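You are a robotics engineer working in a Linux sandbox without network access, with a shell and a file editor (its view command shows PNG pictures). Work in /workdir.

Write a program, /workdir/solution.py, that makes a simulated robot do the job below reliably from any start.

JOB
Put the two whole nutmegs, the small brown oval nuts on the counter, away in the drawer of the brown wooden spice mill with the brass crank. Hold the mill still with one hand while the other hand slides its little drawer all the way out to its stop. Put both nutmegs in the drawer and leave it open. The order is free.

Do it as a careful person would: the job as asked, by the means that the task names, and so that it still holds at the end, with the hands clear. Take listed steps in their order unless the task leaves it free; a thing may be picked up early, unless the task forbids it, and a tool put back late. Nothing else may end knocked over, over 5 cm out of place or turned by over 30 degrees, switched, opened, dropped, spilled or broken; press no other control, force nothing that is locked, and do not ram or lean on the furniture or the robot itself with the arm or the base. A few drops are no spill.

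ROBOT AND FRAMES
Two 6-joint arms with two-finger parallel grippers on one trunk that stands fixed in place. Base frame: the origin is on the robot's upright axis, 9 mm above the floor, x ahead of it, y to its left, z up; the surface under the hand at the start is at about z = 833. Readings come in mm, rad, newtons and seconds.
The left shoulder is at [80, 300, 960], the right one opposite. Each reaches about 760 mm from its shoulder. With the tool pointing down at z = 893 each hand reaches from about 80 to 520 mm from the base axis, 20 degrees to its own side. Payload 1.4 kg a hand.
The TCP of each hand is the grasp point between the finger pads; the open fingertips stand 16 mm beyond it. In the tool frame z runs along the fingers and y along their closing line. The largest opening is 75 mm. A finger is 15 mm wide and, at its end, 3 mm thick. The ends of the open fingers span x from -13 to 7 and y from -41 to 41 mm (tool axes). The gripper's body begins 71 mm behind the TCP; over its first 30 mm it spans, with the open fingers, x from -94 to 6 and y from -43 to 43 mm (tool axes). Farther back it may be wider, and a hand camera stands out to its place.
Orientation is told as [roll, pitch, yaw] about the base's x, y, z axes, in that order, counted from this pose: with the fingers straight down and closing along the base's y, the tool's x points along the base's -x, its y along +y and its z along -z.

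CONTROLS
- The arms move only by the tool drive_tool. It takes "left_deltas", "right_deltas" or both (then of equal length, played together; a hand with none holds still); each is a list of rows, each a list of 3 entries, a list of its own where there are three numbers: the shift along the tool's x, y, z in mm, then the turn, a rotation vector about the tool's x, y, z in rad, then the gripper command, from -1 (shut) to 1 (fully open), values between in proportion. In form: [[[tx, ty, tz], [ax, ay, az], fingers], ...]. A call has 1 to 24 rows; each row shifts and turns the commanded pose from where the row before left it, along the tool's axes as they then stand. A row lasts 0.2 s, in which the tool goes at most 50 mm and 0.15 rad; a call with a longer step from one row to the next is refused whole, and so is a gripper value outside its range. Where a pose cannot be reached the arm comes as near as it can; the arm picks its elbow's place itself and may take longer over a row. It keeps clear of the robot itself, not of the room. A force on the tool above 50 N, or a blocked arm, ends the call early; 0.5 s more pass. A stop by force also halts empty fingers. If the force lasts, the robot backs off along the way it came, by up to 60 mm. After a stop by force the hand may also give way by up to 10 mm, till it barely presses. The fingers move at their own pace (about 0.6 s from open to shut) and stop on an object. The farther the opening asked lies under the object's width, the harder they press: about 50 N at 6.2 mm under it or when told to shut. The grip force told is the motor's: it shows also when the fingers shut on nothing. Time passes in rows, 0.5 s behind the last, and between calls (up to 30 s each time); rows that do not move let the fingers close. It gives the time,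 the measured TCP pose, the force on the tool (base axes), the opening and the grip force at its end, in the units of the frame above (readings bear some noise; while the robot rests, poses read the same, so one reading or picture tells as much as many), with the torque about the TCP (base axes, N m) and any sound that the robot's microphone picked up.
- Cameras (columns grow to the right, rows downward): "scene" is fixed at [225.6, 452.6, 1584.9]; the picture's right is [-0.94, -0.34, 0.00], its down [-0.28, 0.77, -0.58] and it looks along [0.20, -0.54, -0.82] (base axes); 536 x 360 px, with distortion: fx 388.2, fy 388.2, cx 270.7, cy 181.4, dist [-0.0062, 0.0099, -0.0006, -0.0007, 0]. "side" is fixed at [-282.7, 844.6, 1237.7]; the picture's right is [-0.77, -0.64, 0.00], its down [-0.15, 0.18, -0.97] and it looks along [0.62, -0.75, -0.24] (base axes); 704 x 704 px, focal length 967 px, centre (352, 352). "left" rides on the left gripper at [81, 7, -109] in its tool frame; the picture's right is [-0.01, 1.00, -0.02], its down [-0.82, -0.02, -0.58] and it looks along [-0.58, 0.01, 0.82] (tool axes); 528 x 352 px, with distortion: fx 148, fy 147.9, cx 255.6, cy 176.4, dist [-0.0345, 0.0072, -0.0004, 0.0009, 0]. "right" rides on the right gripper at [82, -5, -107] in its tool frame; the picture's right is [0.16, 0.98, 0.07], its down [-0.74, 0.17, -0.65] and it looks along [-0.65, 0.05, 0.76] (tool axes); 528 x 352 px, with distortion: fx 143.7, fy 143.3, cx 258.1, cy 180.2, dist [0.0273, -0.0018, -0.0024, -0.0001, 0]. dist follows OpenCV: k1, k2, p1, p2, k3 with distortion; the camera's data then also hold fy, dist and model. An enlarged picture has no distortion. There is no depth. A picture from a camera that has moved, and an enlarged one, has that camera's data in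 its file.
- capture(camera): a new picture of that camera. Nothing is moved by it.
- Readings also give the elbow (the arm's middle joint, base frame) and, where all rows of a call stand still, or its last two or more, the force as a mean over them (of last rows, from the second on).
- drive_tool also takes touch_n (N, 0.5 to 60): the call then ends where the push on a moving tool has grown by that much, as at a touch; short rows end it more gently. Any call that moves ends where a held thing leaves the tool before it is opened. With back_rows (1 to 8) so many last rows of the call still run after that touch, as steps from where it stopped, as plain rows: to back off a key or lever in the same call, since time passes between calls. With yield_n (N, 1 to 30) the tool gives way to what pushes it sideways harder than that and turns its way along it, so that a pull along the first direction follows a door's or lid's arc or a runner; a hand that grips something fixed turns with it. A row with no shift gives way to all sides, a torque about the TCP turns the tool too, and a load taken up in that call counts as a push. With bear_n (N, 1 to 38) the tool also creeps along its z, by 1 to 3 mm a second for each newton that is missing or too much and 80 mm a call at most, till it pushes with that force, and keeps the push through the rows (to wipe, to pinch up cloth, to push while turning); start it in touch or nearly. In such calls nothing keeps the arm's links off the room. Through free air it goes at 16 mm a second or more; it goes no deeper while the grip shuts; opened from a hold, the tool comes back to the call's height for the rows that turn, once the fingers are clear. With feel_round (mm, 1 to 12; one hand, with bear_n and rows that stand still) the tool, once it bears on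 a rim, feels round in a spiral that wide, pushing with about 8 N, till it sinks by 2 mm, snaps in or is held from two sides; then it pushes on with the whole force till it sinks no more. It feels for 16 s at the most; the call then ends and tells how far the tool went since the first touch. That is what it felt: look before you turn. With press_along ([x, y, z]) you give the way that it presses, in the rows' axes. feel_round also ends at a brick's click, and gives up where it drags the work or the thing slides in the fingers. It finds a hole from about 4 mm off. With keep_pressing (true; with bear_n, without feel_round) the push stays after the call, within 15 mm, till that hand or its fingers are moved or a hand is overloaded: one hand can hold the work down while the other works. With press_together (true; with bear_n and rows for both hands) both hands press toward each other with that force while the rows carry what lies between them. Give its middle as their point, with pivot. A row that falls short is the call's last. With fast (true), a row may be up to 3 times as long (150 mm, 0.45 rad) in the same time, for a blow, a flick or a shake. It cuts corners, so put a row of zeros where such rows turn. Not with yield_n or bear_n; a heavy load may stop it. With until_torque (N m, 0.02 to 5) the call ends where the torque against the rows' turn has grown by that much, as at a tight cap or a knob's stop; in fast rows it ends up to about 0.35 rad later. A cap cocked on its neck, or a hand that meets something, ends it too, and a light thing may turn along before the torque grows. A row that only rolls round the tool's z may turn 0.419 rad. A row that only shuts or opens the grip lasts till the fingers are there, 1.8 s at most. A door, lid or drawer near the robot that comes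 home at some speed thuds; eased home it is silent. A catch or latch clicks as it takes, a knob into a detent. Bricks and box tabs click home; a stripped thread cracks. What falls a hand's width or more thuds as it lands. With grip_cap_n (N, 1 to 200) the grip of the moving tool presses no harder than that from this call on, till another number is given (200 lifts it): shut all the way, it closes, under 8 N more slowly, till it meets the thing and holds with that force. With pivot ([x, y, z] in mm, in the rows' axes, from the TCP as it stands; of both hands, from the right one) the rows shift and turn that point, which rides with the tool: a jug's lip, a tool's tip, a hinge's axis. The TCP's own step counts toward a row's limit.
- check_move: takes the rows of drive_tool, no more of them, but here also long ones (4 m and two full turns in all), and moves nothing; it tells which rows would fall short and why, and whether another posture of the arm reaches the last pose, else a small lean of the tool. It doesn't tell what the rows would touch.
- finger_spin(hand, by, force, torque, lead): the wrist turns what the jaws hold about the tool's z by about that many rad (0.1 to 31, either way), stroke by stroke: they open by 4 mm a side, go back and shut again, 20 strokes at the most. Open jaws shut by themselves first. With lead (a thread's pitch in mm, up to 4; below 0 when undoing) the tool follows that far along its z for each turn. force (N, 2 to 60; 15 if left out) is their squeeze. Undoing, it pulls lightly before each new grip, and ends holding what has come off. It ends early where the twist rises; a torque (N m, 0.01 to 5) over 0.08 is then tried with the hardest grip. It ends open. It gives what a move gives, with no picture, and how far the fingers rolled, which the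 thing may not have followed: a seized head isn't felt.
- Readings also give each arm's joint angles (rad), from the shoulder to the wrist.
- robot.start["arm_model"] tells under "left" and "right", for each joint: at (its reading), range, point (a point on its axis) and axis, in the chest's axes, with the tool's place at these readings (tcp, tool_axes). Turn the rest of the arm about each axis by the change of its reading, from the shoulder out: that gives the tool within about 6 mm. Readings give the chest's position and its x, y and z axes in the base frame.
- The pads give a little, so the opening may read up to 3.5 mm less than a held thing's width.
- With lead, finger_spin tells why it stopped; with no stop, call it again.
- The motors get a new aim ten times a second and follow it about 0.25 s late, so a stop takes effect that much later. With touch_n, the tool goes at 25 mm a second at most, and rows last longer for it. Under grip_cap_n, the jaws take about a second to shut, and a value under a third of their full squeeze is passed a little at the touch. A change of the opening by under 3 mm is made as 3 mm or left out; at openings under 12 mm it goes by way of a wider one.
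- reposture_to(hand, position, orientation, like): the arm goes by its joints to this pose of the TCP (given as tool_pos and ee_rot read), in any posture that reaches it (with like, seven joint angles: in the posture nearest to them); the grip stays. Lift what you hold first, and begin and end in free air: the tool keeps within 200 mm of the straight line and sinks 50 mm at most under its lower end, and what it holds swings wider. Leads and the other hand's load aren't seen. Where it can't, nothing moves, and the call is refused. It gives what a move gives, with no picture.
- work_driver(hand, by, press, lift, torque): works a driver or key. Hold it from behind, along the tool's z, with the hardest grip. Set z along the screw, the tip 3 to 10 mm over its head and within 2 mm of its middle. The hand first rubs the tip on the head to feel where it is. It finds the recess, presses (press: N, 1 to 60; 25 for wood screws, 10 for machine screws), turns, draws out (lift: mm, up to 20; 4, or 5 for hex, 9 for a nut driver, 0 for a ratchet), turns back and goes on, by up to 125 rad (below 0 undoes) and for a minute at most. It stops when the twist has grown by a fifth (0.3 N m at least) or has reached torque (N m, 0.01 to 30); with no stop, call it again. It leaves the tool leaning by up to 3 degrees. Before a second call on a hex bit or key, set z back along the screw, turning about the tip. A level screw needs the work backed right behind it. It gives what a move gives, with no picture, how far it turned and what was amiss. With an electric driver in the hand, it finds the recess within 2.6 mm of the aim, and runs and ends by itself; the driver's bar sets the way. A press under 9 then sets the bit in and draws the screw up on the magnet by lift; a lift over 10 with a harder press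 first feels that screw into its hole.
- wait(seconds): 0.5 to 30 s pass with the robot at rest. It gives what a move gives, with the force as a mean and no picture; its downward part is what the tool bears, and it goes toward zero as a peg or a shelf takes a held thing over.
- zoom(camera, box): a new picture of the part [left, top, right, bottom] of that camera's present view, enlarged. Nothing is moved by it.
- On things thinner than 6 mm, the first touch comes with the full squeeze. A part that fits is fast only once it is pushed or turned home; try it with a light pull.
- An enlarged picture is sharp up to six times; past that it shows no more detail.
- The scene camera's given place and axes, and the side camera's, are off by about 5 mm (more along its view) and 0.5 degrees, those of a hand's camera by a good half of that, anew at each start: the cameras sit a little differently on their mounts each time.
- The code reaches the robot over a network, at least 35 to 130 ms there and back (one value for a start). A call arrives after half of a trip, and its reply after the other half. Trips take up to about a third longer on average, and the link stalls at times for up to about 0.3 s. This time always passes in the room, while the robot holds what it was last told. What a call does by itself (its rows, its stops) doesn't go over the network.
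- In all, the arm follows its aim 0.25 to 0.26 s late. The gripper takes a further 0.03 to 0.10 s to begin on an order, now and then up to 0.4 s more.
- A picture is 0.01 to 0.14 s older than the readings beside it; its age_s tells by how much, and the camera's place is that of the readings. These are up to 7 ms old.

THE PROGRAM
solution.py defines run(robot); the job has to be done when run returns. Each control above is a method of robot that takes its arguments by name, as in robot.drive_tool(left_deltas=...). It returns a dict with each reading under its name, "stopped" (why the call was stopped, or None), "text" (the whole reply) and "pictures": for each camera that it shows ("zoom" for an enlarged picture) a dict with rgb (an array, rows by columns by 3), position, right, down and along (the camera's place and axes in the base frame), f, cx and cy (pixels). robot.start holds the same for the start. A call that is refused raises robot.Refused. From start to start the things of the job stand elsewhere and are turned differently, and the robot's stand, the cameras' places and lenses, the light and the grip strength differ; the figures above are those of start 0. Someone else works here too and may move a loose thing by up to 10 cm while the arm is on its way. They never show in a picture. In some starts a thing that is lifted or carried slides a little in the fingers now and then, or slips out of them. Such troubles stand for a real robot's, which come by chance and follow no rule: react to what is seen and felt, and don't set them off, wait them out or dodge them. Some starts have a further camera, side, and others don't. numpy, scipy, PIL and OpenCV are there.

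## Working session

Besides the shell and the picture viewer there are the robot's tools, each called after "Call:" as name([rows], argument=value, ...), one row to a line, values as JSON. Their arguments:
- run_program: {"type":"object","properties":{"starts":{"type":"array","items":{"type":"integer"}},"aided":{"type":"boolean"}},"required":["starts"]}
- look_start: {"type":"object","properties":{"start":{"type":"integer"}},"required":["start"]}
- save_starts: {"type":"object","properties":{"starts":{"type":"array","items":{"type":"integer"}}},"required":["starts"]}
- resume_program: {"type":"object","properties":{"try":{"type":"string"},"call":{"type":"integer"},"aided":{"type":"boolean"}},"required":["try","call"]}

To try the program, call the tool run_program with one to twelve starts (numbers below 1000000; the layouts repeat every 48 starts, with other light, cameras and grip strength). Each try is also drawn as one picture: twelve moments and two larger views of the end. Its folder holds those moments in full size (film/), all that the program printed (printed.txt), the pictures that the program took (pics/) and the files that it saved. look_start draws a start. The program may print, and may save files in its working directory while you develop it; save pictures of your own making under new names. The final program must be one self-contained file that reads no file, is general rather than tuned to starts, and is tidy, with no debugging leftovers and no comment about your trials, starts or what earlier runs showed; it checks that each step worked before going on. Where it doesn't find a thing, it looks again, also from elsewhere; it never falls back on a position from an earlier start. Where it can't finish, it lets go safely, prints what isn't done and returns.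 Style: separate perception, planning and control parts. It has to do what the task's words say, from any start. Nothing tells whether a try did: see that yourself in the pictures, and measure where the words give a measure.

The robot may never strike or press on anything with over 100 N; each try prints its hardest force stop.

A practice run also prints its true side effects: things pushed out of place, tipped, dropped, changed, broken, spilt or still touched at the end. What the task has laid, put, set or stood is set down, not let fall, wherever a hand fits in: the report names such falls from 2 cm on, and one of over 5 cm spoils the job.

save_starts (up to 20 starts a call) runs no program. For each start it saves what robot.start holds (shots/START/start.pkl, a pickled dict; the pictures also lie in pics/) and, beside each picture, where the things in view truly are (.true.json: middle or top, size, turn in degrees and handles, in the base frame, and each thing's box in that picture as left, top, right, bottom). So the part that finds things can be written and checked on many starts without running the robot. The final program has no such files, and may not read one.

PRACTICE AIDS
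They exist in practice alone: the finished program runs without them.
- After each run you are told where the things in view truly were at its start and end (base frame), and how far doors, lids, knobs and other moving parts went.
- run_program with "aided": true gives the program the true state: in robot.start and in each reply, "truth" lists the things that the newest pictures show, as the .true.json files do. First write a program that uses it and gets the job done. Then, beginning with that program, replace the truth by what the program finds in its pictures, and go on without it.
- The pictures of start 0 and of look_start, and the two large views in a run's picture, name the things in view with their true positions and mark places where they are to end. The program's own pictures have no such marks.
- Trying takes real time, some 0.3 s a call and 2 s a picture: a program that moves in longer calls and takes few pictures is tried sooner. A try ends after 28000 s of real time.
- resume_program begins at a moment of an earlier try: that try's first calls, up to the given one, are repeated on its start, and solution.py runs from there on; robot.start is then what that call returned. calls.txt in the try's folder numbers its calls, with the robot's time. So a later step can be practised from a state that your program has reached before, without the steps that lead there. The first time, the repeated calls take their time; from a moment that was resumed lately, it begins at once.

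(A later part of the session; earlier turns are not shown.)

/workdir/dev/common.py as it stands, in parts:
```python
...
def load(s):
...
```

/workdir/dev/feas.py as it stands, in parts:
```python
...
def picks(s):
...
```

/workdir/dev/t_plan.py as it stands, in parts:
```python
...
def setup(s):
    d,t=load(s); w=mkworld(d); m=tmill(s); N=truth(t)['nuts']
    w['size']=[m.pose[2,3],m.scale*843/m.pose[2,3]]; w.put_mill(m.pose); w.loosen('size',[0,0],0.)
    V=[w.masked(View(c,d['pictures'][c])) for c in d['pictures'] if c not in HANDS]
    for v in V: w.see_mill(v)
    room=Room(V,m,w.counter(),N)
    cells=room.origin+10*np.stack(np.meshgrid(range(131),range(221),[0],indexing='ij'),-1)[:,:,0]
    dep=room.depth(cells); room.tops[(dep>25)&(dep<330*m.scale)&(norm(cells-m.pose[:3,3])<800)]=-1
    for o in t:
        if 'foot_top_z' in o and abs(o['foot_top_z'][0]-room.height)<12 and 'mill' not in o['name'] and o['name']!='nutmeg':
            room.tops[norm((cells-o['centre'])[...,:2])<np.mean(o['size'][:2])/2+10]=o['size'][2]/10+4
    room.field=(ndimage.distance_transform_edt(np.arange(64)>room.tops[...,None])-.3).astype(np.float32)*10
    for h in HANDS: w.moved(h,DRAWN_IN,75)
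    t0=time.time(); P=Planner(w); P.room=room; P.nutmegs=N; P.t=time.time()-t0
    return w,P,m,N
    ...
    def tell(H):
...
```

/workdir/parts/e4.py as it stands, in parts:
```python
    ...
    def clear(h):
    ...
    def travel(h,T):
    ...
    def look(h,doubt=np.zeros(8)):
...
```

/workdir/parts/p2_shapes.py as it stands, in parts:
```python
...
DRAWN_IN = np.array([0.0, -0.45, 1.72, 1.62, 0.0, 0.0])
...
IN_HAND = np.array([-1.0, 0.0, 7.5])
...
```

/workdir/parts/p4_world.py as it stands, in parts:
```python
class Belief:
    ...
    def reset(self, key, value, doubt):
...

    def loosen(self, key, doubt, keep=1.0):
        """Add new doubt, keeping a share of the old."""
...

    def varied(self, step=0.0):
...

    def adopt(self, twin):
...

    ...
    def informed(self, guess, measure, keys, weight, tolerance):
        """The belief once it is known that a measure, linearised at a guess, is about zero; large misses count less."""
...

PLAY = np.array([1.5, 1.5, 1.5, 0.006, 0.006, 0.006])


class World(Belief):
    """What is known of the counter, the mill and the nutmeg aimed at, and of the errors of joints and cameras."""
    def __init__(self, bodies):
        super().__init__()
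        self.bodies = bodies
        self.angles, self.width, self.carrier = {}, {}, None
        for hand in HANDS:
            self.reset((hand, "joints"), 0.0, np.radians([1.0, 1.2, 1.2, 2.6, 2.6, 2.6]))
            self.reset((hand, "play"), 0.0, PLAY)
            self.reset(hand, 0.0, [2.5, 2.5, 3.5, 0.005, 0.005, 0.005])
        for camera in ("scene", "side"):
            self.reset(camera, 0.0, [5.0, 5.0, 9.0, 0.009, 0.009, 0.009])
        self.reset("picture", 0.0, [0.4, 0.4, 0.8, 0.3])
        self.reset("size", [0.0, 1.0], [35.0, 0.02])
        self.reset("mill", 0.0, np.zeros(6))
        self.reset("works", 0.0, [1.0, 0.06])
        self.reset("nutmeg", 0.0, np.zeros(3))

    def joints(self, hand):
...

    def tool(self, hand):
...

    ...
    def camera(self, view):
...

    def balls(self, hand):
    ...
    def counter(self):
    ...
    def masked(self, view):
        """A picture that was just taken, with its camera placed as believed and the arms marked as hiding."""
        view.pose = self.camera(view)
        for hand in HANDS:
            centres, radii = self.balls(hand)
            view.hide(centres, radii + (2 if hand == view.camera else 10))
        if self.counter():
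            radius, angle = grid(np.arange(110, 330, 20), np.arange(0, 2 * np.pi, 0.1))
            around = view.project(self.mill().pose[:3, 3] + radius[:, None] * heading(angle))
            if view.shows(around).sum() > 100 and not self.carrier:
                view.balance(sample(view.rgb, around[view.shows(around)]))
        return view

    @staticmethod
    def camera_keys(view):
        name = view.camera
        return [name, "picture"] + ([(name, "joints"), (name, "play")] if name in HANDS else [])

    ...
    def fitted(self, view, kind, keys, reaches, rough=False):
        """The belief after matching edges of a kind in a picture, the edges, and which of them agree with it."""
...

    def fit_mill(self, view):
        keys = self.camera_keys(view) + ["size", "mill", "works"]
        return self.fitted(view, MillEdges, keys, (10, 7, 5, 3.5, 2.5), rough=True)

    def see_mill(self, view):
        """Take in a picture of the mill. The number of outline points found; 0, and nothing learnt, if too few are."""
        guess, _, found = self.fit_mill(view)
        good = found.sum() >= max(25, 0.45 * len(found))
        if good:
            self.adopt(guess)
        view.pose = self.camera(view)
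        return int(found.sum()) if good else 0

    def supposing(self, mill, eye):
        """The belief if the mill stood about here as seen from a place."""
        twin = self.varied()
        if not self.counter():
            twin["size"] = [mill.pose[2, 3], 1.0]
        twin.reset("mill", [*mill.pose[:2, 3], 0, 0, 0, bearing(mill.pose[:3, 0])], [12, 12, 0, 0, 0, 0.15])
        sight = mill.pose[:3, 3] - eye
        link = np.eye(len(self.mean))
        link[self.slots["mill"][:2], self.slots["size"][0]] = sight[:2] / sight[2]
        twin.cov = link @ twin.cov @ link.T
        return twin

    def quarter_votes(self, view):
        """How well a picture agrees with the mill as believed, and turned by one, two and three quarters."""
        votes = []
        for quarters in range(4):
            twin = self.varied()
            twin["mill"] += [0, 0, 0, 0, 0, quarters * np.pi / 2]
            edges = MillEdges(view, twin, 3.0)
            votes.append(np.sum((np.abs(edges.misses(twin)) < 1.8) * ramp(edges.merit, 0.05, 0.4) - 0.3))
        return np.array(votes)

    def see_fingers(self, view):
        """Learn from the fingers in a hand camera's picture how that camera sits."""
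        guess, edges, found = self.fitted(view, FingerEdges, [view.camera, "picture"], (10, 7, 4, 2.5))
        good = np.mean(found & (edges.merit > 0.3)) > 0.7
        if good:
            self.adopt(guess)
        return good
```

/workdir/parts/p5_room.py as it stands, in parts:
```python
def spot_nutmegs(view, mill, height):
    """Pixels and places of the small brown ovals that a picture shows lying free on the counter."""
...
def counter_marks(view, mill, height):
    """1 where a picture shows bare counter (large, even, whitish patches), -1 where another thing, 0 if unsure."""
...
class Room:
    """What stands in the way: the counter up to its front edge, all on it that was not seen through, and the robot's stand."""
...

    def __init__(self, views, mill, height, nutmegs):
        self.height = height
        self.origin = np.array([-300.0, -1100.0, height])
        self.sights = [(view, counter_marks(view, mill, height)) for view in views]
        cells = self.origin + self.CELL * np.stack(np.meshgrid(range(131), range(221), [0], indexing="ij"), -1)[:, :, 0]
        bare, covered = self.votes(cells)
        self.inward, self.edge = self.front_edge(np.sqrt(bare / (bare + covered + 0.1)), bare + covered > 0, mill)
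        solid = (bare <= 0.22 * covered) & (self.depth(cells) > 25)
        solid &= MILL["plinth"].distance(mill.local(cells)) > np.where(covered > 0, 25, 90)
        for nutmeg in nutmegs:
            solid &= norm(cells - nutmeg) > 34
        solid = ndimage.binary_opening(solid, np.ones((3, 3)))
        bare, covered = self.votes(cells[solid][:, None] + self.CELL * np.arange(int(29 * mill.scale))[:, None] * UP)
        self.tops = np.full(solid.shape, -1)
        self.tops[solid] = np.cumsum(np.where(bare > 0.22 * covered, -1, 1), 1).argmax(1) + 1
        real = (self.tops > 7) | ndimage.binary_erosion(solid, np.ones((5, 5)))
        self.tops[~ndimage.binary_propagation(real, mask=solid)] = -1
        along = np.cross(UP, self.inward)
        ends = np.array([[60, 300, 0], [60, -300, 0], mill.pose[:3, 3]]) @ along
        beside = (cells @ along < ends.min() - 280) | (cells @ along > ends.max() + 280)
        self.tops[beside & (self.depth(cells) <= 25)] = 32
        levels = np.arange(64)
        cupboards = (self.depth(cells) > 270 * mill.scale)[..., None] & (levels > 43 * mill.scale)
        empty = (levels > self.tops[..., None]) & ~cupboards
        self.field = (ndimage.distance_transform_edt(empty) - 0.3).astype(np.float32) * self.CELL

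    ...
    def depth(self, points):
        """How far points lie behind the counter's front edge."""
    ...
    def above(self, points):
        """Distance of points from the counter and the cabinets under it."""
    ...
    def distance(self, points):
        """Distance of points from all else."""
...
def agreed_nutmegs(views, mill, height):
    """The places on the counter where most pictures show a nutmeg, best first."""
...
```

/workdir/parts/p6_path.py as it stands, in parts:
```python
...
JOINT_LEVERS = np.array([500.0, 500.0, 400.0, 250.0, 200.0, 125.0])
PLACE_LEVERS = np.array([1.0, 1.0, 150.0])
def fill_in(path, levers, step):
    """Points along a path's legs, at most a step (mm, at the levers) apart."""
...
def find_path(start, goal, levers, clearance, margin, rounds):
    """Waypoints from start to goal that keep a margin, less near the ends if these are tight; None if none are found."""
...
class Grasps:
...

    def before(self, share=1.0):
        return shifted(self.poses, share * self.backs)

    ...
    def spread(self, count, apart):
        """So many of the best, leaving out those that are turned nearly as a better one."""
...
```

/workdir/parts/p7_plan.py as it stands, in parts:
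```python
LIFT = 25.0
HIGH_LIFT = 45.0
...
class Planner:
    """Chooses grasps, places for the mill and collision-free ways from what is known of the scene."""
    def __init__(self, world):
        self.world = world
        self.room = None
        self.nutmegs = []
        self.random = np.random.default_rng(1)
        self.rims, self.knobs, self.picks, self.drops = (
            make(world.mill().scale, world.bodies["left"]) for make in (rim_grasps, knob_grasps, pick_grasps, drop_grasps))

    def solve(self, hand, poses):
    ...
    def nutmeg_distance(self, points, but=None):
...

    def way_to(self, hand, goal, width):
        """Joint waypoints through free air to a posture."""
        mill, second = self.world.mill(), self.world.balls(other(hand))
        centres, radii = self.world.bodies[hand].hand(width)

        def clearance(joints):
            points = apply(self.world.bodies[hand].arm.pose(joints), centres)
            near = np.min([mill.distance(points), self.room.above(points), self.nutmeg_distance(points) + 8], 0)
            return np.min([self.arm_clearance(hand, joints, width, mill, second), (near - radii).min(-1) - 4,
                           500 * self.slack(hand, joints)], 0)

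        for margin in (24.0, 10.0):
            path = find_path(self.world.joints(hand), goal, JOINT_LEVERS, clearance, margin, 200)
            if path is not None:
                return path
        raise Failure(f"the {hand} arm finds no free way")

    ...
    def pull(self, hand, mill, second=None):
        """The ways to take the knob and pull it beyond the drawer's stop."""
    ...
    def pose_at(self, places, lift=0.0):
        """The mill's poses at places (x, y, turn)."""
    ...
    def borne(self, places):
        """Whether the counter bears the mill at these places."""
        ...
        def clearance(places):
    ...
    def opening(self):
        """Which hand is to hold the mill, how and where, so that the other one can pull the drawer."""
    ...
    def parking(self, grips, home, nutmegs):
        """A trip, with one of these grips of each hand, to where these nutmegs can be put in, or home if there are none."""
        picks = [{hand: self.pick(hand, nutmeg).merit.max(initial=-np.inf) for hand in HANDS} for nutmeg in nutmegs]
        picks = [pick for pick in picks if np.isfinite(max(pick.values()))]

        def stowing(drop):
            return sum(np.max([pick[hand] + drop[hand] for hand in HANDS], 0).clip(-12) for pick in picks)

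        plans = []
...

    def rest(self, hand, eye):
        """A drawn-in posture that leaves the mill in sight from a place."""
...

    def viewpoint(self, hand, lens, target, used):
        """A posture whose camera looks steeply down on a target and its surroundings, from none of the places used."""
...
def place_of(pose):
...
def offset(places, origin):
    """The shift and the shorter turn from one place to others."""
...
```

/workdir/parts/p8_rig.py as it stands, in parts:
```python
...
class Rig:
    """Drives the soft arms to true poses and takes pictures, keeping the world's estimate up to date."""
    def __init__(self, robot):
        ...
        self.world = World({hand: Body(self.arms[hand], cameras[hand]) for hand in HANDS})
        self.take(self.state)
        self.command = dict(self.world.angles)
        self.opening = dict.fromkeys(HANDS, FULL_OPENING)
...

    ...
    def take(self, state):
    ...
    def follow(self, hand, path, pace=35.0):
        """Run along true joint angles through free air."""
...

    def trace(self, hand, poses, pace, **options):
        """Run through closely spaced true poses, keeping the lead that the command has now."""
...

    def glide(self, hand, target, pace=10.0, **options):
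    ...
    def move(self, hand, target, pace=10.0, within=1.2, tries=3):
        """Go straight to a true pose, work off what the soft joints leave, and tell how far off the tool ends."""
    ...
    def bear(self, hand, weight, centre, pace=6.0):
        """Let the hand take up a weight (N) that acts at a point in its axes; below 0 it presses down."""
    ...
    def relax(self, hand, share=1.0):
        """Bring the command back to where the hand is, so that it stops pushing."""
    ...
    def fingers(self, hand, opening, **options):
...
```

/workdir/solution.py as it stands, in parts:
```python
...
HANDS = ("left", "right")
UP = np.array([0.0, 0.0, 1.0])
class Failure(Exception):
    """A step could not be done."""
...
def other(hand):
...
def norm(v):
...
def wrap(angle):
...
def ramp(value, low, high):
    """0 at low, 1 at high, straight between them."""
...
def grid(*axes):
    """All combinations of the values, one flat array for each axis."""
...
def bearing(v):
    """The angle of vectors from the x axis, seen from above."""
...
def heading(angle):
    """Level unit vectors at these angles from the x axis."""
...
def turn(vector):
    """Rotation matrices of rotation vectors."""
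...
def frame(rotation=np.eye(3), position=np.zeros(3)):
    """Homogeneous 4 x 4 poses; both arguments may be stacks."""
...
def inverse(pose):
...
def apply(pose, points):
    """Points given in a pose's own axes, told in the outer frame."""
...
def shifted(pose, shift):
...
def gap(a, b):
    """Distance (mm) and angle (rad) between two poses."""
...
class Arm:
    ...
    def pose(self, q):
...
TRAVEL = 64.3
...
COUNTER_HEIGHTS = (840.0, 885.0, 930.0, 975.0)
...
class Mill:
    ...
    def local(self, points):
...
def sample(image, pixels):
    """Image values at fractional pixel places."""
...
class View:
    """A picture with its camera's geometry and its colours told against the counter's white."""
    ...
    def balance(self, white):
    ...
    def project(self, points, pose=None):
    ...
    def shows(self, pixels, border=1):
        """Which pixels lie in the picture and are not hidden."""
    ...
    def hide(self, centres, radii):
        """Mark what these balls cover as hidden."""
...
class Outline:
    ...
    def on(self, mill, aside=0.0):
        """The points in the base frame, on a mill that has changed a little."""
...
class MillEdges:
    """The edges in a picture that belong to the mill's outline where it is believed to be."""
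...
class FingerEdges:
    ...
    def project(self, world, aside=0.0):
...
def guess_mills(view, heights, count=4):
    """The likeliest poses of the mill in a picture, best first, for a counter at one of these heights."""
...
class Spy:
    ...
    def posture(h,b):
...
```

```bash
cd /workdir && python - <<'E'
import re
def sub(path,a,b,cnt=1):
    s=open(path).read(); assert a in s,(path,a); open(path,'w').write(s.replace(a,b,cnt))
# world: votes, see_nutmeg, two hypotheses
s=open('parts/p4_world.py').read()
i=s.index('    def fit_mill'); j=s.index('    def supposing')
s=s[:i]+'''    def fit_mill(self, view):
        """The belief after matching the mill's outline in a picture, the points matched and their share."""
        keys = self.camera_keys(view) + ["size", "mill", "works"]
        guess, _, found = self.fitted(view, MillEdges, keys, (10, 7, 5, 3.5, 2.5), rough=True)
        return guess, int(found.sum()), found.sum() / max(len(found), 1)

    def see_mill(self, view):
        """Take in a picture of the mill, which may have been pushed a little. False if it does not show as believed."""
        guess, count, share = self.fit_mill(view)
        if share < 0.72:
            pushed = self.varied()
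            pushed.loosen("mill", [12, 12, 8, 0.06, 0.06, 0.1] if self.carrier else [14, 14, 0, 0, 0, 0.1])
            second = pushed.fit_mill(view)
            if second[1] > 1.2 * count + 8 and second[2] > 0.6:
                guess, count, share = second
        good = count >= 25 and share > 0.45
        if good:
            self.adopt(guess)
        view.pose = self.camera(view)
        return good

    def votes(self, view, key, steps):
        """How well a picture agrees with the mill as believed but for each of these steps."""
        votes = []
        for step in steps:
            twin = self.varied()
            twin[key] += step
            edges = MillEdges(view, twin, 3.0)
            votes.append(np.sum((np.abs(edges.misses(twin)) < 1.8) * ramp(edges.merit, 0.05, 0.4) - 0.3))
        return np.array(votes)

    def see_drawer(self, view):
        """Read afresh from a picture how far the drawer is out. False if the picture does not tell."""
        self.loosen("works", [3.0, 0.03])
        if not self.see_mill(view):
            return False
        steps = np.linspace(0, TRAVEL, 23) - self["works"][0]
        votes = self.votes(view, "works", np.outer(steps, [1, 0]))
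        step = steps[votes.argmax()]
        if votes.max() < votes[np.abs(steps - step) > 7].max() + 3:
            return False
        if abs(step) > 3:
            self.reset("works", self["works"] + [step, 0], [2.0, 0.06])
            self.see_mill(view)
        return True

    def see_nutmeg(self, view, pixel):
        """Take in where a picture shows the nutmeg aimed at."""
        def misses(world):
            return (view.project(world.nutmeg(), world.camera(view)) - pixel) / noise

        noise = 0.7 * np.hypot(view.focal[0] / norm(self.nutmeg() - view.pose[:3, 3]), 0.7)
        self.reset("picture", 0.0, PICTURE)
        guess = self
        for _ in range(3):
            guess = self.informed(guess, misses, self.camera_keys(view) + ["size", "nutmeg"], np.ones(2), 1e3)
        self.adopt(guess)
        view.pose = self.camera(view)

'''+s[j:]
i=s.index('    def quarter_votes'); j=s.index('    def see_fingers')
s=s[:i]+s[j:]
s=s.replace('[0.4, 0.4, 0.8, 0.3])','PICTURE)').replace('''0.006, 0.006, 0.006])
''','''0.006, 0.006, 0.006])
PICTURE = np.array([0.4, 0.4, 0.8, 0.3])
''')
open('parts/p4_world.py','w').write(s)
sub('parts/p5_room.py','def __init__(self, views, mill, height, nutmegs):','def __init__(self, sights, mill, height, nutmegs):')
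sub('parts/p5_room.py','self.sights = [(view, counter_marks(view, mill, height)) for view in views]','self.sights = sights')
sub('dev/t_plan.py','Room(V,m,','Room([(v,counter_marks(v,m,w.counter())) for v in V],m,')
sub('dev/t_plan.py','P=Planner(w);','P=Planner(w); P.prepare();')
sub('parts/p7_plan.py','''        self.rims, self.knobs, self.picks, self.drops = (
            make(world.mill().scale, world.bodies["left"]) for make in (rim_grasps, knob_grasps, pick_grasps, drop_grasps))
''','''        self.rims = self.knobs = self.picks = self.drops = None

    def prepare(self):
        """List the grasps that suit a mill of the size found."""
        scale, body = self.world.mill().scale, self.world.bodies["left"]
        self.rims, self.knobs, self.picks, self.drops = (
            make(scale, body) for make in (rim_grasps, knob_grasps, pick_grasps, drop_grasps))
''')
sub('parts/p7_plan.py','''    def way_to(self, hand, goal, width):
        """Joint waypoints through free air to a posture."""''','''    def way_to(self, hand, goal, width, laden=False):
        """Joint waypoints through free air to a posture; a laden hand stays low over the counter if it can."""''')
sub('parts/p7_plan.py','''        for margin in (24.0, 10.0):
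            path = find_path(self.world.joints(hand), goal, JOINT_LEVERS, clearance, margin, 200)
''','''        def low_clearance(joints):
            tips = self.world.bodies[hand].arm.pose(joints)[..., :3, 3]
            return np.min([clearance(joints), self.room.depth(tips) - 20, 220 - self.room.above(tips)], 0)

        for measure, margin in [(low_clearance, 18.0)] * laden + [(clearance, 24.0), (clearance, 10.0)]:
            path = find_path(self.world.joints(hand), goal, JOINT_LEVERS, measure, margin, 200)
''')
sub('parts/p7_plan.py','''    def rest(self, hand, eye):''','''    def errand(self):
        """The nutmeg to take next, the hand for it, and the spot to lay it on if the other hand is to put it in."""
        drop = {hand: self.drop(hand, self.world.mill()).best() for hand in HANDS}
        plans = []
        for nutmeg in self.nutmegs:
            pick = {hand: self.pick(hand, nutmeg).best() for hand in HANDS}
            direct = [(pick[hand] + drop[hand], nutmeg, hand, None) for hand in HANDS]
            giver = max(HANDS, key=pick.get)
            relayed = pick[giver] + drop[other(giver)] - 1.0
            plans += direct
            if relayed - 0.4 > max(plan[0] for plan in direct):
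                merit, spot = self.handover(nutmeg)
                plans.append((relayed + merit, nutmeg, giver, spot))
        best = max(plans, key=lambda plan: plan[0], default=[-np.inf])
        return best[1:] if np.isfinite(best[0]) else None

    def handover(self, nutmeg):
        """The merit and place of the best spot on the counter that both hands can pick a nutmeg from."""
        spots = np.stack(grid(np.arange(150.0, 720, 30), np.arange(-420.0, 421, 30), nutmeg[2:]), -1)
        room = np.min([self.room.depth(spots) - 20, self.room.distance(spots), self.world.mill().distance(spots),
                       self.nutmeg_distance(spots) + 10], 0)
        spots, room = spots[room > 45], room[room > 45]
        gain = 0.5 * ramp(room, 45, 110) - 0.5 - norm(spots - nutmeg) / 1500
        some = self.picks.spread(150, 0.4)
        promise = gain + sum(self.promise(hand, some, frame(position=spots)) for hand in HANDS)
        rated = [(gain[k] + sum(self.pick(hand, spots[k]).best() for hand in HANDS), spots[k]) for k in np.argsort(-promise)[:6]]
        return max(rated, key=lambda entry: entry[0], default=(-np.inf, None))

    def rest(self, hand, eye):''')
s=open('parts/p7_plan.py').read().replace('.merit.max(initial=-np.inf)','.best()'); open('parts/p7_plan.py','w').write(s)
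sub('parts/p6_path.py','''    def before(self''','''    def best(self):
        return self.merit.max(initial=-np.inf)

    def before(self''')
sub('parts/p8_rig.py','''        self.take(self.state)
''','''        self.planner = Planner(self.world)
        self.take(self.state)
''')
sub('parts/p8_rig.py','''    def trace(self''','''    def travel(self, hand, goal, laden=False):
        """Take an arm round all that is in the way to true joint angles."""
        width = max(self.opening[hand], self.world.width[hand])
        if norm((goal - self.world.joints(hand)) * JOINT_LEVERS) > 25:
            self.follow(hand, self.planner.way_to(hand, goal, width, laden), 20.0 if laden else 35.0)
        if np.abs(goal - self.world.joints(hand)).max() > 0.15:
            raise Failure(f"the {hand} arm was stopped on its way")

    def trace(self''')
E
cat > parts/p9a_look.py <<'E'


AROUND_MILL = np.stack(grid([-80, 80], [-80, 90], [-10, 100]), -1).tolist() + [[-45, 0, 160], [0, 85, 205], [30, 40, 205]]


class Lookout:
    """Takes the pictures that the job needs and keeps the world and the planner's map up to date."""

    def __init__(self, rig):
        self.rig, self.world, self.planner = rig, rig.world, rig.planner
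        self.lenses = {camera: View(camera, picture) for camera, picture in rig.state["pictures"].items()}
        self.fixed = sorted(set(self.lenses) - set(HANDS))
        for hand in HANDS:
            self.world.see_fingers(self.lenses[hand])
        for view in self.lenses.values():
            self.world.masked(view)
        self.sights, self.first_mill = [], None
        self.eyes = []

    def close_up(self, camera, points):
        """A new picture of the part of a camera's view where these points are; None if they are out of it."""
        lens = self.lenses[camera]
        pixels = lens.project(points, self.world.camera(lens))
        low, high = np.maximum(pixels.min(0), 0), np.minimum(pixels.max(0), lens.size)
        if (high - low).min() < 20:
            return None
        return self.rig.view(camera, [*low, *high] if ((high - low) / lens.size).max() < 0.8 else None)

    def mill_view(self, camera, mill=None):
        mill = mill or self.world.mill()
        return self.close_up(camera, mill.world(AROUND_MILL + [[mill.slide + 95, side, 20] for side in (-50, 50)]))

    def lock_on(self, camera):
        """Search a camera's whole view for the mill. True if it was found."""
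        view = self.rig.view(camera)
        for mill in guess_mills(view, [self.world.counter()] if self.world.counter() else COUNTER_HEIGHTS):
            zoom = self.mill_view(camera, mill)
            if zoom is None:
                continue
            turned = [replace(mill, pose=mill.pose @ frame(turn(k * np.pi / 2 * UP))) for k in range(4)]
            guess, count, share = max((self.world.supposing(one, view.pose[:3, 3]).fit_mill(zoom) for one in turned),
                                      key=lambda fit: fit[1] * fit[2])
            if count >= 110 and share > 0.62:
                self.world.adopt(guess)
                return True
        return False

    def find_mill(self):
        """Find the mill from the start, drawing the arms in and swinging them aside if they hide it."""
        found = any(self.lock_on(camera) for camera in self.fixed)
        for swing in (0.0, 0.5, -0.4):
            for hand, outward in zip(HANDS, (1, -1)):
                self.rig.follow(hand, [self.world.joints(hand), DRAWN_IN + swing * outward * np.eye(6)[0]])
            if found or any(self.lock_on(camera) for camera in self.fixed + list(HANDS)):
                return
        raise Failure("the spice mill was not found")

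    def mill(self, *cameras):
        """Look at the mill with each of these cameras. True if one of them shows it as believed."""
        self.world.loosen("works", [0.0, 0.03])
        return any([view is not None and self.world.see_mill(view) for view in map(self.mill_view, cameras)])

    def refind_mill(self):
        if not self.mill(*self.fixed, *HANDS) and not any(self.lock_on(camera) for camera in self.fixed + list(HANDS)):
            raise Failure("the spice mill is not to be seen")

    def drawer(self, *cameras):
        """Read how far the drawer is out with the first of these cameras that shows it. False if none does."""
        return any(view is not None and self.world.see_drawer(view) for view in map(self.mill_view, cameras))

    def nutmeg(self, hand):
        """Look for the nutmeg aimed at, farther round if it is not in its place. True if it was seen."""
        world = self.world
        others = [nutmeg for nutmeg in self.planner.nutmegs if norm(nutmeg - world.nutmeg()) > 1e-3]
        for reach in (22.0, 140.0):
            view = self.close_up(hand, world.nutmeg() + (reach + 45) * heading(np.arange(8) * np.pi / 4))
            pixels, places = spot_nutmegs(view, world.mill(), world.counter()) if view else ([], [])
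            seen = [(norm(place - world.nutmeg()), pixel) for pixel, place in zip(pixels, places)
                    if all(norm(place - nutmeg) > min(norm(place - world.nutmeg()), 22) for nutmeg in others)]
            away, pixel = min(seen, key=lambda entry: entry[0], default=(np.inf, None))
            if away < reach:
                world.loosen("nutmeg", np.array([1, 1, 0]) * (away if away > 7 else 0.3))
                world.see_nutmeg(view, pixel)
                self.planner.nutmegs = others + [world.nutmeg()]
                return True
        return False

    def rest(self, *hands):
        for hand in hands:
            self.rig.travel(hand, self.planner.rest(hand, self.lenses["scene"].pose[:3, 3]))

    def overview(self, camera):
        """A camera's whole view, placed by the mill where that shows, and added to those that the map is made from."""
        self.mill(camera)
        view = self.rig.view(camera)
        self.sights.append((view, counter_marks(view, self.world.mill(), self.world.counter())))
        return view

    def overlook(self, hand, target):
        """Take a hand's camera to where it looks down on a target, and return that view."""
        self.rig.opening[hand] = 0.0
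        self.rig.travel(hand, self.planner.viewpoint(hand, self.lenses[hand], target, self.eyes))
        view = self.overview(hand)
        self.eyes.append(view.pose[:3, 3])
        return view

    def chart(self, views, wanted):
        """Make the planner's map and its list of nutmegs anew."""
        for view, _ in self.sights:
            if view.camera in self.fixed:
                view.pose = self.world.camera(view)
        self.planner.nutmegs = agreed_nutmegs(views, self.world.mill(), self.world.counter())[:wanted]
        self.planner.room = Room(self.sights, self.first_mill, self.world.counter(), self.planner.nutmegs)

    def survey(self, wanted):
        """Look over the counter from several places, until so many nutmegs have been seen from near by."""
        world, planner = self.world, self.planner
        views = []
        if self.first_mill is None:
            self.first_mill, views = world.mill(), [self.lenses[camera] for camera in self.fixed]
            self.sights = [(view, counter_marks(world.balanced(view), world.mill(), world.counter())) for view in views]
        views += [self.overview(camera) for camera in self.fixed + list(HANDS)]
        self.chart(views, wanted)
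        foot = world.mill().pose[:3, 3]
        for hand in HANDS:
            views.append(self.overlook(hand, foot))
            self.rest(hand)
        self.chart(views, wanted)
        aside = np.cross(UP, planner.room.inward)
        unseen = sorted((foot + step * aside for step in (-500, -250, 250, 500)), key=norm)
        visited = []
        for _ in range(6):
            new = [nutmeg for nutmeg in planner.nutmegs if all(norm(nutmeg - place) > 150 for place in visited)]
            if not new and (len(planner.nutmegs) == wanted or not unseen):
                break
            visited.append(new[0] if new else unseen.pop(0))
            hand = min(HANDS, key=lambda name: norm(world.bodies[name].arm.base - visited[-1]))
            views.append(self.overlook(hand, visited[-1]))
            self.chart(views, wanted)
            self.rest(hand)
E
cat > parts/p9b_job.py <<'E'


MILL_WEIGHT = 9.0
NUTMEGS = 2
SETBACKS = 12


class Job:
    """Does the next thing that is missing, checks it, and after a setback lets go, looks again and goes on."""

    def __init__(self, robot):
        self.rig = Rig(robot)
        self.world, self.planner = self.rig.world, self.rig.planner
        self.look = Lookout(self.rig)
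        self.home = None
        self.exits = {}
        self.mill_hand = self.nutmeg_hand = None
        self.held = IN_HAND
        self.stowed = []

    def approach(self, hand, grasp, locate, look):
        """Bring a hand to a grasp on a thing, looking at it again and again on the way."""
        planned = locate() @ grasp.poses
        self.rig.travel(hand, self.planner.solve(hand, locate() @ grasp.before()), hand == self.nutmeg_hand)
        for step, share in enumerate((1.0, 0.5, 0.0)):
            if not look(hand) and step < 2:
                raise Failure(f"the {hand} hand does not see what it reaches for")
            if gap(locate() @ grasp.poses, planned)[0] > 25:
                raise Failure(f"what the {hand} hand reaches for is no longer where it was")
            self.exits[hand] = locate() @ grasp.before()
            miss = self.rig.move(hand, locate() @ grasp.before(share), within=1.2 + 2 * share ** 2)
        if miss > 7:
            raise Failure(f"the {hand} hand stays {miss:.0f} mm short of its aim")

    def let_go(self, hand, opening):
        """Open a hand without pushing, and back it off the way it came."""
        self.rig.fingers(hand, opening)
        self.back_off(hand)

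    def back_off(self, hand):
        if hand in self.exits:
            self.rig.move(hand, self.exits.pop(hand), within=5.0, tries=1)

    def take_mill(self, haul):
        hand = haul.hand
        self.rig.opening[hand] = haul.grip.width
        self.approach(hand, haul.grip, lambda: self.world.mill().pose, self.look.mill)
        self.mill_hand, self.grip = hand, haul.grip
        width = self.rig.fingers(hand, 0.0, grip_cap_n=200)
        self.world.loosen("mill", [2, 2, 0, 0, 0, 0.03])
        if not 2 < width < 12:
            raise Failure("the hopper's wall is not between the fingers")
        self.look.mill(hand)

    def place_mill(self, pose, **options):
        """Move the carried mill straight to a pose."""
        hand = self.mill_hand
        miss = self.rig.move(hand, pose @ inverse(self.world.mill().pose) @ self.world.tool(hand), 6.0, **options)
        if self.world.width[hand] < 2:
            self.mill_stands(30.0)
            raise Failure("the mill slipped out of the fingers")
        return miss

    def lift_mill(self, lift):
        hand, mill = self.mill_hand, self.world.mill()
        if not self.world.carrier:
            self.home = place_of(mill.pose) if self.home is None else self.home
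            self.world.carrier = hand
            self.rig.bear(hand, MILL_WEIGHT * mill.scale ** 3, apply(inverse(self.world.tool(hand)), mill.world([0, 0, 60])))
        for _ in range(2):
            self.place_mill(self.planner.pose_at(place_of(mill.pose), lift), within=5.0)
            self.world.loosen("mill", [3, 3, 3, 0.03, 0.03, 0.02])
            self.look.mill(hand, *self.look.fixed)

    def carry_mill(self, places):
        """Lift the mill, take it through these places, and set it down if the counter is under the last."""
        if len(places) < 2:
            return
        hand, line = self.mill_hand, fill_in(places, PLACE_LEVERS, 5.0)
        lift = LIFT if self.planner.borne(line).all() else HIGH_LIFT
        self.lift_mill(lift)
        for stretch in np.array_split(self.planner.pose_at(line, lift), len(line) // 14 + 1):
            self.rig.trace(hand, stretch @ inverse(self.world.mill().pose) @ self.world.tool(hand), 10.0)
            if self.place_mill(stretch[-1], within=6.0) > 30:
                raise Failure("the mill was held up on its way")
        self.look.mill(hand, *self.look.fixed)
        if self.planner.borne(places[-1]):
            self.set_mill_down(places[-1])

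    def set_mill_down(self, place):
        for lift in (10.0, 0.0):
            self.place_mill(self.planner.pose_at(place, lift), within=3.0)
        for share in (0.5, 1.0, 1.0):
            self.rig.relax(self.mill_hand, share)
        self.mill_stands(5.0)
        self.look.mill(self.mill_hand, *self.look.fixed)

    def mill_stands(self, doubt):
        self.world.carrier = None
        self.rig.load[self.mill_hand] = 0.0, np.zeros(3)
        self.world.reset("mill", self.world["mill"] * [1, 1, 0, 0, 0, 1], [doubt, doubt, 0, 0, 0, doubt / 100])

    def release_mill(self):
        hand, self.mill_hand = self.mill_hand, None
        self.exits[hand] = shifted(self.world.tool(hand), self.world.mill().pose[:3, :3] @ self.grip.backs)
        self.let_go(hand, self.grip.width)
        self.world.loosen("mill", [3, 3, 0, 0, 0, 0.03])
        self.look.mill(hand)
        self.look.rest(hand)

    def park_mill(self, nutmegs):
        """Bring the mill to where these nutmegs can be put in, or back home if there are none, and let go of it."""
        home = place_of(self.world.mill().pose) if self.home is None else self.home
        if self.mill_hand:
            grips = {self.mill_hand: replace(self.grip, merit=np.zeros(()))[None]}
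        else:
            grips = {hand: self.planner.grips(hand) for hand in HANDS}
        haul = self.planner.parking(grips, home, nutmegs)
        if not self.mill_hand:
            self.take_mill(haul)
        self.carry_mill(haul.places)
        self.release_mill()

    def drawer_pose(self):
        mill = self.world.mill()
        return mill.pose @ frame(position=[mill.slide * mill.scale, 0, 0])

    def pull_drawer(self, hand):
        """Take the knob and pull until the drawer comes no farther."""
        world, rig = self.world, self.rig
        pulls = self.planner.pull(hand, world.mill(), world.balls(other(hand)))
        if not len(pulls):
            raise Failure("the drawer's knob cannot be reached")
        rig.opening[hand] = pulls.width
        self.approach(hand, pulls[0], self.drawer_pose, self.look.mill)
        rig.fingers(hand, 0.0, grip_cap_n=200)
        start = world.mill().slide - world.mill().local(world.tool(hand)[:3, 3])[0]
        for _ in range(4):
            mill = world.mill()
            if not 14 < world.width[hand] / mill.scale < 25:
                raise Failure("the drawer's knob is not between the fingers")
            rig.glide(hand, shifted(world.tool(hand), (TRAVEL + 9 - mill.slide) * mill.scale * mill.pose[:3, 0]), 6.0)
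            self.exits[hand] = shifted(world.tool(hand), mill.pose[:3, :3] @ pulls.backs[0])
            world.reset("works", [min(start + mill.local(world.tool(hand)[:3, 3])[0], TRAVEL), mill.crank], [3.0, 0.06])
            world.loosen("mill", [3, 3, 3, 0.02, 0.02, 0.03] if world.carrier else [3, 3, 0, 0, 0, 0.03])
            self.look.drawer(hand)
            if world.mill().slide < mill.slide + 2 and self.drawer_open():
                break
        rig.relax(hand, 0.7)
        self.let_go(hand, pulls.width)
        self.look.drawer(hand)
        self.look.rest(hand)

    def drawer_open(self):
        return self.world.mill().slide > TRAVEL - 3

    def open_drawer(self):
        haul = self.planner.opening()
        self.take_mill(haul)
        self.carry_mill(haul.places)
        self.pull_drawer(other(haul.hand))
        if not self.drawer_open():
            raise Failure("the drawer is not out to its stop")
        if len(haul.places) > 1:
            self.park_mill(self.planner.nutmegs)
        else:
            self.release_mill()

    def holds_nutmeg(self, hand):
        return 12 < self.world.width[hand] / self.world.mill().scale < 26

    def pick_nutmeg(self, hand, nutmeg):
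        world = self.world
        grasp = self.planner.pick(hand, nutmeg)[0]
        world.reset("nutmeg", nutmeg - world.counter() * UP, [15.0, 15.0, 0.6])
        self.rig.opening[hand] = grasp.width
        self.approach(hand, grasp, lambda: frame(position=world.nutmeg() - UP), self.look.nutmeg)
        self.rig.fingers(hand, 0.0, grip_cap_n=20)
        self.held = apply(inverse(world.tool(hand)), world.nutmeg()) * [1, 0, 1]
        self.back_off(hand)
        if not self.holds_nutmeg(hand):
            raise Failure("the nutmeg is not between the fingers")
        self.nutmeg_hand = hand
        self.planner.nutmegs.pop()

    def set_nutmeg_down(self, grasps, locate, look):
        """Bring the held nutmeg to the best of these grasps and open the fingers a little."""
        hand = self.nutmeg_hand

        def checked(_):
            if not self.holds_nutmeg(hand):
                self.nutmeg_hand = None
                raise Failure("the nutmeg slipped out of the fingers")
            return True

        if not len(grasps):
            raise Failure("there is no way to set the nutmeg down")
        self.approach(hand, grasps[0], locate, lambda _: checked(hand) and look(hand))
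        checked(hand)
        self.nutmeg_hand = None
        self.let_go(hand, self.world.width[hand] + 10)

    def stow_nutmeg(self):
        """Put a nutmeg into the drawer, or within reach of the hand that can."""
        if not self.nutmeg_hand:
            if not self.planner.nutmegs:
                raise Failure("no further nutmeg is to be seen")
            errand = self.planner.errand()
            if errand is None:
                raise Failure("no hand can take a nutmeg to the drawer")
            nutmeg, hand, spot = errand
            self.pick_nutmeg(hand, nutmeg)
            if spot is not None:
                self.set_nutmeg_down(self.planner.pick(hand, spot), lambda: frame(position=spot), bool)
                self.planner.nutmegs.append(spot)
                return self.look.rest(hand)
        hand = self.nutmeg_hand
        drops = self.planner.drop(hand, self.world.mill(), taken=self.stowed)
        self.set_nutmeg_down(drops, lambda: self.world.mill().pose, self.look.mill)
        self.stowed.append(apply(drops.poses[0], IN_HAND))
        self.look.drawer(hand)
        self.look.rest(hand)

    def mill_at_home(self):
        away = offset(place_of(self.world.mill().pose), self.home) if self.home is not None else np.zeros(3)
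        return norm(away[:2]) < 40 and abs(away[2]) < np.radians(22)

    def missing(self):
        """What is not done yet, with the step that does it."""
        steps = [(self.drawer_open(), "the drawer is not fully open", self.open_drawer),
                 (len(self.stowed) == NUTMEGS, f"{NUTMEGS - len(self.stowed)} of the nutmegs not in the drawer", self.stow_nutmeg),
                 (self.mill_at_home(), "the mill is not back in its place", lambda: self.park_mill([]))]
        return [(text, step) for done, text, step in steps if not done]

    def stand_back(self):
        """Let go of the mill, with the counter under it, and draw the arms in."""
        for hand in HANDS:
            if hand != self.mill_hand and hand in self.exits:
                self.let_go(hand, 0.0 if hand == self.nutmeg_hand else max(self.world.width[hand] + 10, self.rig.opening[hand]))
        self.look.rest(*(hand for hand in HANDS if hand not in (self.mill_hand, self.nutmeg_hand)))
        if self.world.carrier:
            self.park_mill([])
        elif self.mill_hand:
            self.release_mill()

    def do(self):
        self.look.find_mill()
        self.look.survey(NUTMEGS)
        self.planner.prepare()
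        setbacks = 0
        while self.missing() and setbacks < SETBACKS:
            try:
                self.missing()[0][1]()
            except Failure as failure:
                print(f"Setback: {failure}.")
                setbacks += 1
                self.stand_back()
                self.look.refind_mill()
                if not self.nutmeg_hand:
                    self.look.survey(NUTMEGS - len(self.stowed))


def run(robot):
    job = Job(robot)
    try:
        job.do()
    except (Failure, robot.Refused) as failure:
        print(f"Stopped: {failure}.")
    for text, _ in job.missing():
        print(f"Not done: {text}.")
E
python - <<'E'
def sub(path,a,b,cnt=1):
    s=open(path).read(); assert a in s,(path,a); open(path,'w').write(s.replace(a,b,cnt))
sub('/workdir/parts/p4_world.py','''            view.hide(centres, radii + (2 if hand == view.camera else 10))
        if self.counter():
            radius, angle = grid(np.arange(110, 330, 20), np.arange(0, 2 * np.pi, 0.1))
            around = view.project(self.mill().pose[:3, 3] + radius[:, None] * heading(angle))
            if view.shows(around).sum() > 100 and not self.carrier:
                view.balance(sample(view.rgb, around[view.shows(around)]))
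        return view
''','''            view.hide(centres, radii + (2 if hand == view.camera else 10))
        return self.balanced(view)

    def balanced(self, view):
        """The picture with its colours told against the counter round the mill, if enough of that shows."""
        if self.counter() and not self.carrier:
            radius, angle = grid(np.arange(110, 330, 20), np.arange(0, 2 * np.pi, 0.1))
            around = view.project(self.mill().pose[:3, 3] + radius[:, None] * heading(angle))
            if view.shows(around).sum() > 100:
                view.balance(sample(view.rgb, around[view.shows(around)]))
        return view
''')
E
cat > parts/x_dbg.py <<'E'

import pickle, builtins, time, traceback
np.set_printoptions(precision=1,suppress=True,linewidth=200)
_out=open("out.txt","w"); SPY=None; _depth=[0]
def say(*a): builtins.print(' '*_depth[0]+'#%d'%(len(SPY.log)-1 if SPY else 0),*a,file=_out,flush=True)
def print(*a): builtins.print(*a); say('PRINT',*a)
def things(r):
    T=r.get('truth',[]); return T['things'] if isinstance(T,dict) else T
class Spy:
    def __init__(s,robot): s.r=robot; s.start=robot.start; s.Refused=robot.Refused; s.log=[('start',{},robot.start)]; s.last=robot.start
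    def __getattr__(s,name):
        def call(**kw):
            R=getattr(s.r,name)(**kw); s.log.append((name,kw,R)); s.last=R
            if name=='drive_tool':
                for h in HANDS:
                    if h+'_deltas' in kw:
                        extra=[l for l in R['text'].split('\n') if not l.startswith(('t:','left_','right_','chest')) and 'joints allow' not in l]
                        say('.' if not extra else '!','%s n%d t%.0f'%(h[0],len(kw[h+'_deltas']),R['t']),np.array(R[h+'_tool_pos']),'F',np.array(R[h+'_contact_force']),'w',R[h+'_width'],int(R[h+'_grip_force']),' | '.join(extra)[:200])
            return R
        return call
def mill_err(w):
    T=things(SPY.last); m=[o for o in T if o['name']=='spice mill']; M=w.mill()
    t='z%.0f tilt%.0f slide %.1f'%(w['mill'][2],np.degrees(norm(w['mill'][3:5])),M.slide)
    if m:
        m=m[0]; t+=' ERR %s yaw%.0f (foot %d tilt %d) s%.3f'%(M.world([0,0,71.1])-m['centre'],np.degrees(wrap(bearing(M.pose[:3,0])-np.radians(m['yaw']-90))),m['foot_top_z'][0],m['tilt'],M.scale*142.2/m['size'][2])
    for o in T:
        if 'now' in o and 'mill' in o['name'] and o['now']: t+=' %s %.0f/%.0f'%(o['name'][11:],o['now'],o['shut_open'][1])
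    return t
def spy_on(cls,name,before=None,after=None):
    f=getattr(cls,name)
    def g(s,*a,**k):
        if before: say(name,before(s,*a,**k))
        _depth[0]+=bool(before); t=time.process_time()
        try: r=f(s,*a,**k)
        finally: _depth[0]-=bool(before)
        if after: say(name,'->',after(s,r,*a,**k),'' if time.process_time()-t<3 else '[%.0fs]'%(time.process_time()-t))
        return r
    setattr(cls,name,g)
def _haul(P,H,*a):
    o=offset(H.places[-1],H.places[0]); return '%s m%.1f n%d d%d t%d%s'%(H.hand[0],H.grip.merit,len(H.places),norm(o[:2]),np.degrees(o[2]),'' if P.borne(H.places[-1]) else ' AIR')
def nut_err(p):
    N=[np.array(o['centre']) for o in things(SPY.last) if o['name']=='nutmeg']
    return min((p-n for n in N),key=norm) if N else p
_fits=[]
_fm=World.fit_mill
def _fit(s,v):
    r=_fm(s,v); _fits.append('%d/%.2f'%r[1:]); return r
World.fit_mill=_fit
def _pop():
    t=' '.join(_fits); _fits.clear(); return t
for n in 'take_mill lift_mill carry_mill set_mill_down release_mill park_mill pull_drawer open_drawer pick_nutmeg set_nutmeg_down stand_back'.split():
    if hasattr(Job,n): spy_on(Job,n,lambda s,*a,**k:[x for x in a if isinstance(x,str)] or '')
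spy_on(Job,'approach',lambda s,h,g,loc,*a,**k:'%s merit %.1f z%s y%s'%(h,g.merit,(loc()@g.poses)[:3,2],(loc()@g.poses)[:3,1]))
spy_on(Lookout,'survey',lambda s,*a:a)
spy_on(Lookout,'chart',None,lambda s,r,*a:[nut_err(n).round().tolist() for n in s.planner.nutmegs])
spy_on(Lookout,'lock_on',None,lambda s,r,c:'%s %s %s %s'%(c,r,_pop(),mill_err(s.world) if r else ''))
spy_on(Lookout,'nutmeg',None,lambda s,r,c:'%s %s'%(r,nut_err(s.world.nutmeg())))
spy_on(World,'see_mill',None,lambda s,r,v:'%s %s %s %s'%(v.camera,'ok' if r else 'NO',_pop(),mill_err(s) if r else ''))
spy_on(World,'see_drawer',None,lambda s,r,v:'%s %.1f'%(r,s['works'][0]))
spy_on(Planner,'opening',None,_haul); spy_on(Planner,'parking',None,_haul)
spy_on(Planner,'errand',None,lambda s,r:r); spy_on(Planner,'way_to',None,lambda s,r,h,*a:'%s %d'%(h,len(r)))
spy_on(Rig,'move',None,lambda s,r,h,t,*a,**k:'%.1f mm %.1f deg'%(r,np.degrees(gap(s.world.tool(h),t)[1])))
_run=run
def run(robot):
    global SPY
    SPY=Spy(robot)
    try: _run(SPY); say('END t',[R['t'] for _,_,R in SPY.log if 't' in R][-1],'cpu %.0f'%time.process_time())
    except Exception: say('CRASH',traceback.format_exc()); builtins.print('CRASH')
    finally:
        if not hasattr(robot,'replayed'): pickle.dump(SPY.log,open('log.pkl','wb'))
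E
sed -i 's/SETBACKS = 12/SETBACKS = 2/' parts/p9b_job.py
cat > mk.sh <<'E'
#!/bin/sh
cd /workdir; cat parts/p*.py > solution.py; [ "$1" = final ] || cat parts/x_dbg.py >> solution.py; python -m py_compile solution.py
E
chmod +x mk.sh; ./mk.sh; python -m pyflakes solution.py 2>&1 | head; df -h /workdir | tail -1
```

```text
python3.13: No module named pyflakes
/dev/vda        252G  3.3G   78G   5% /
```

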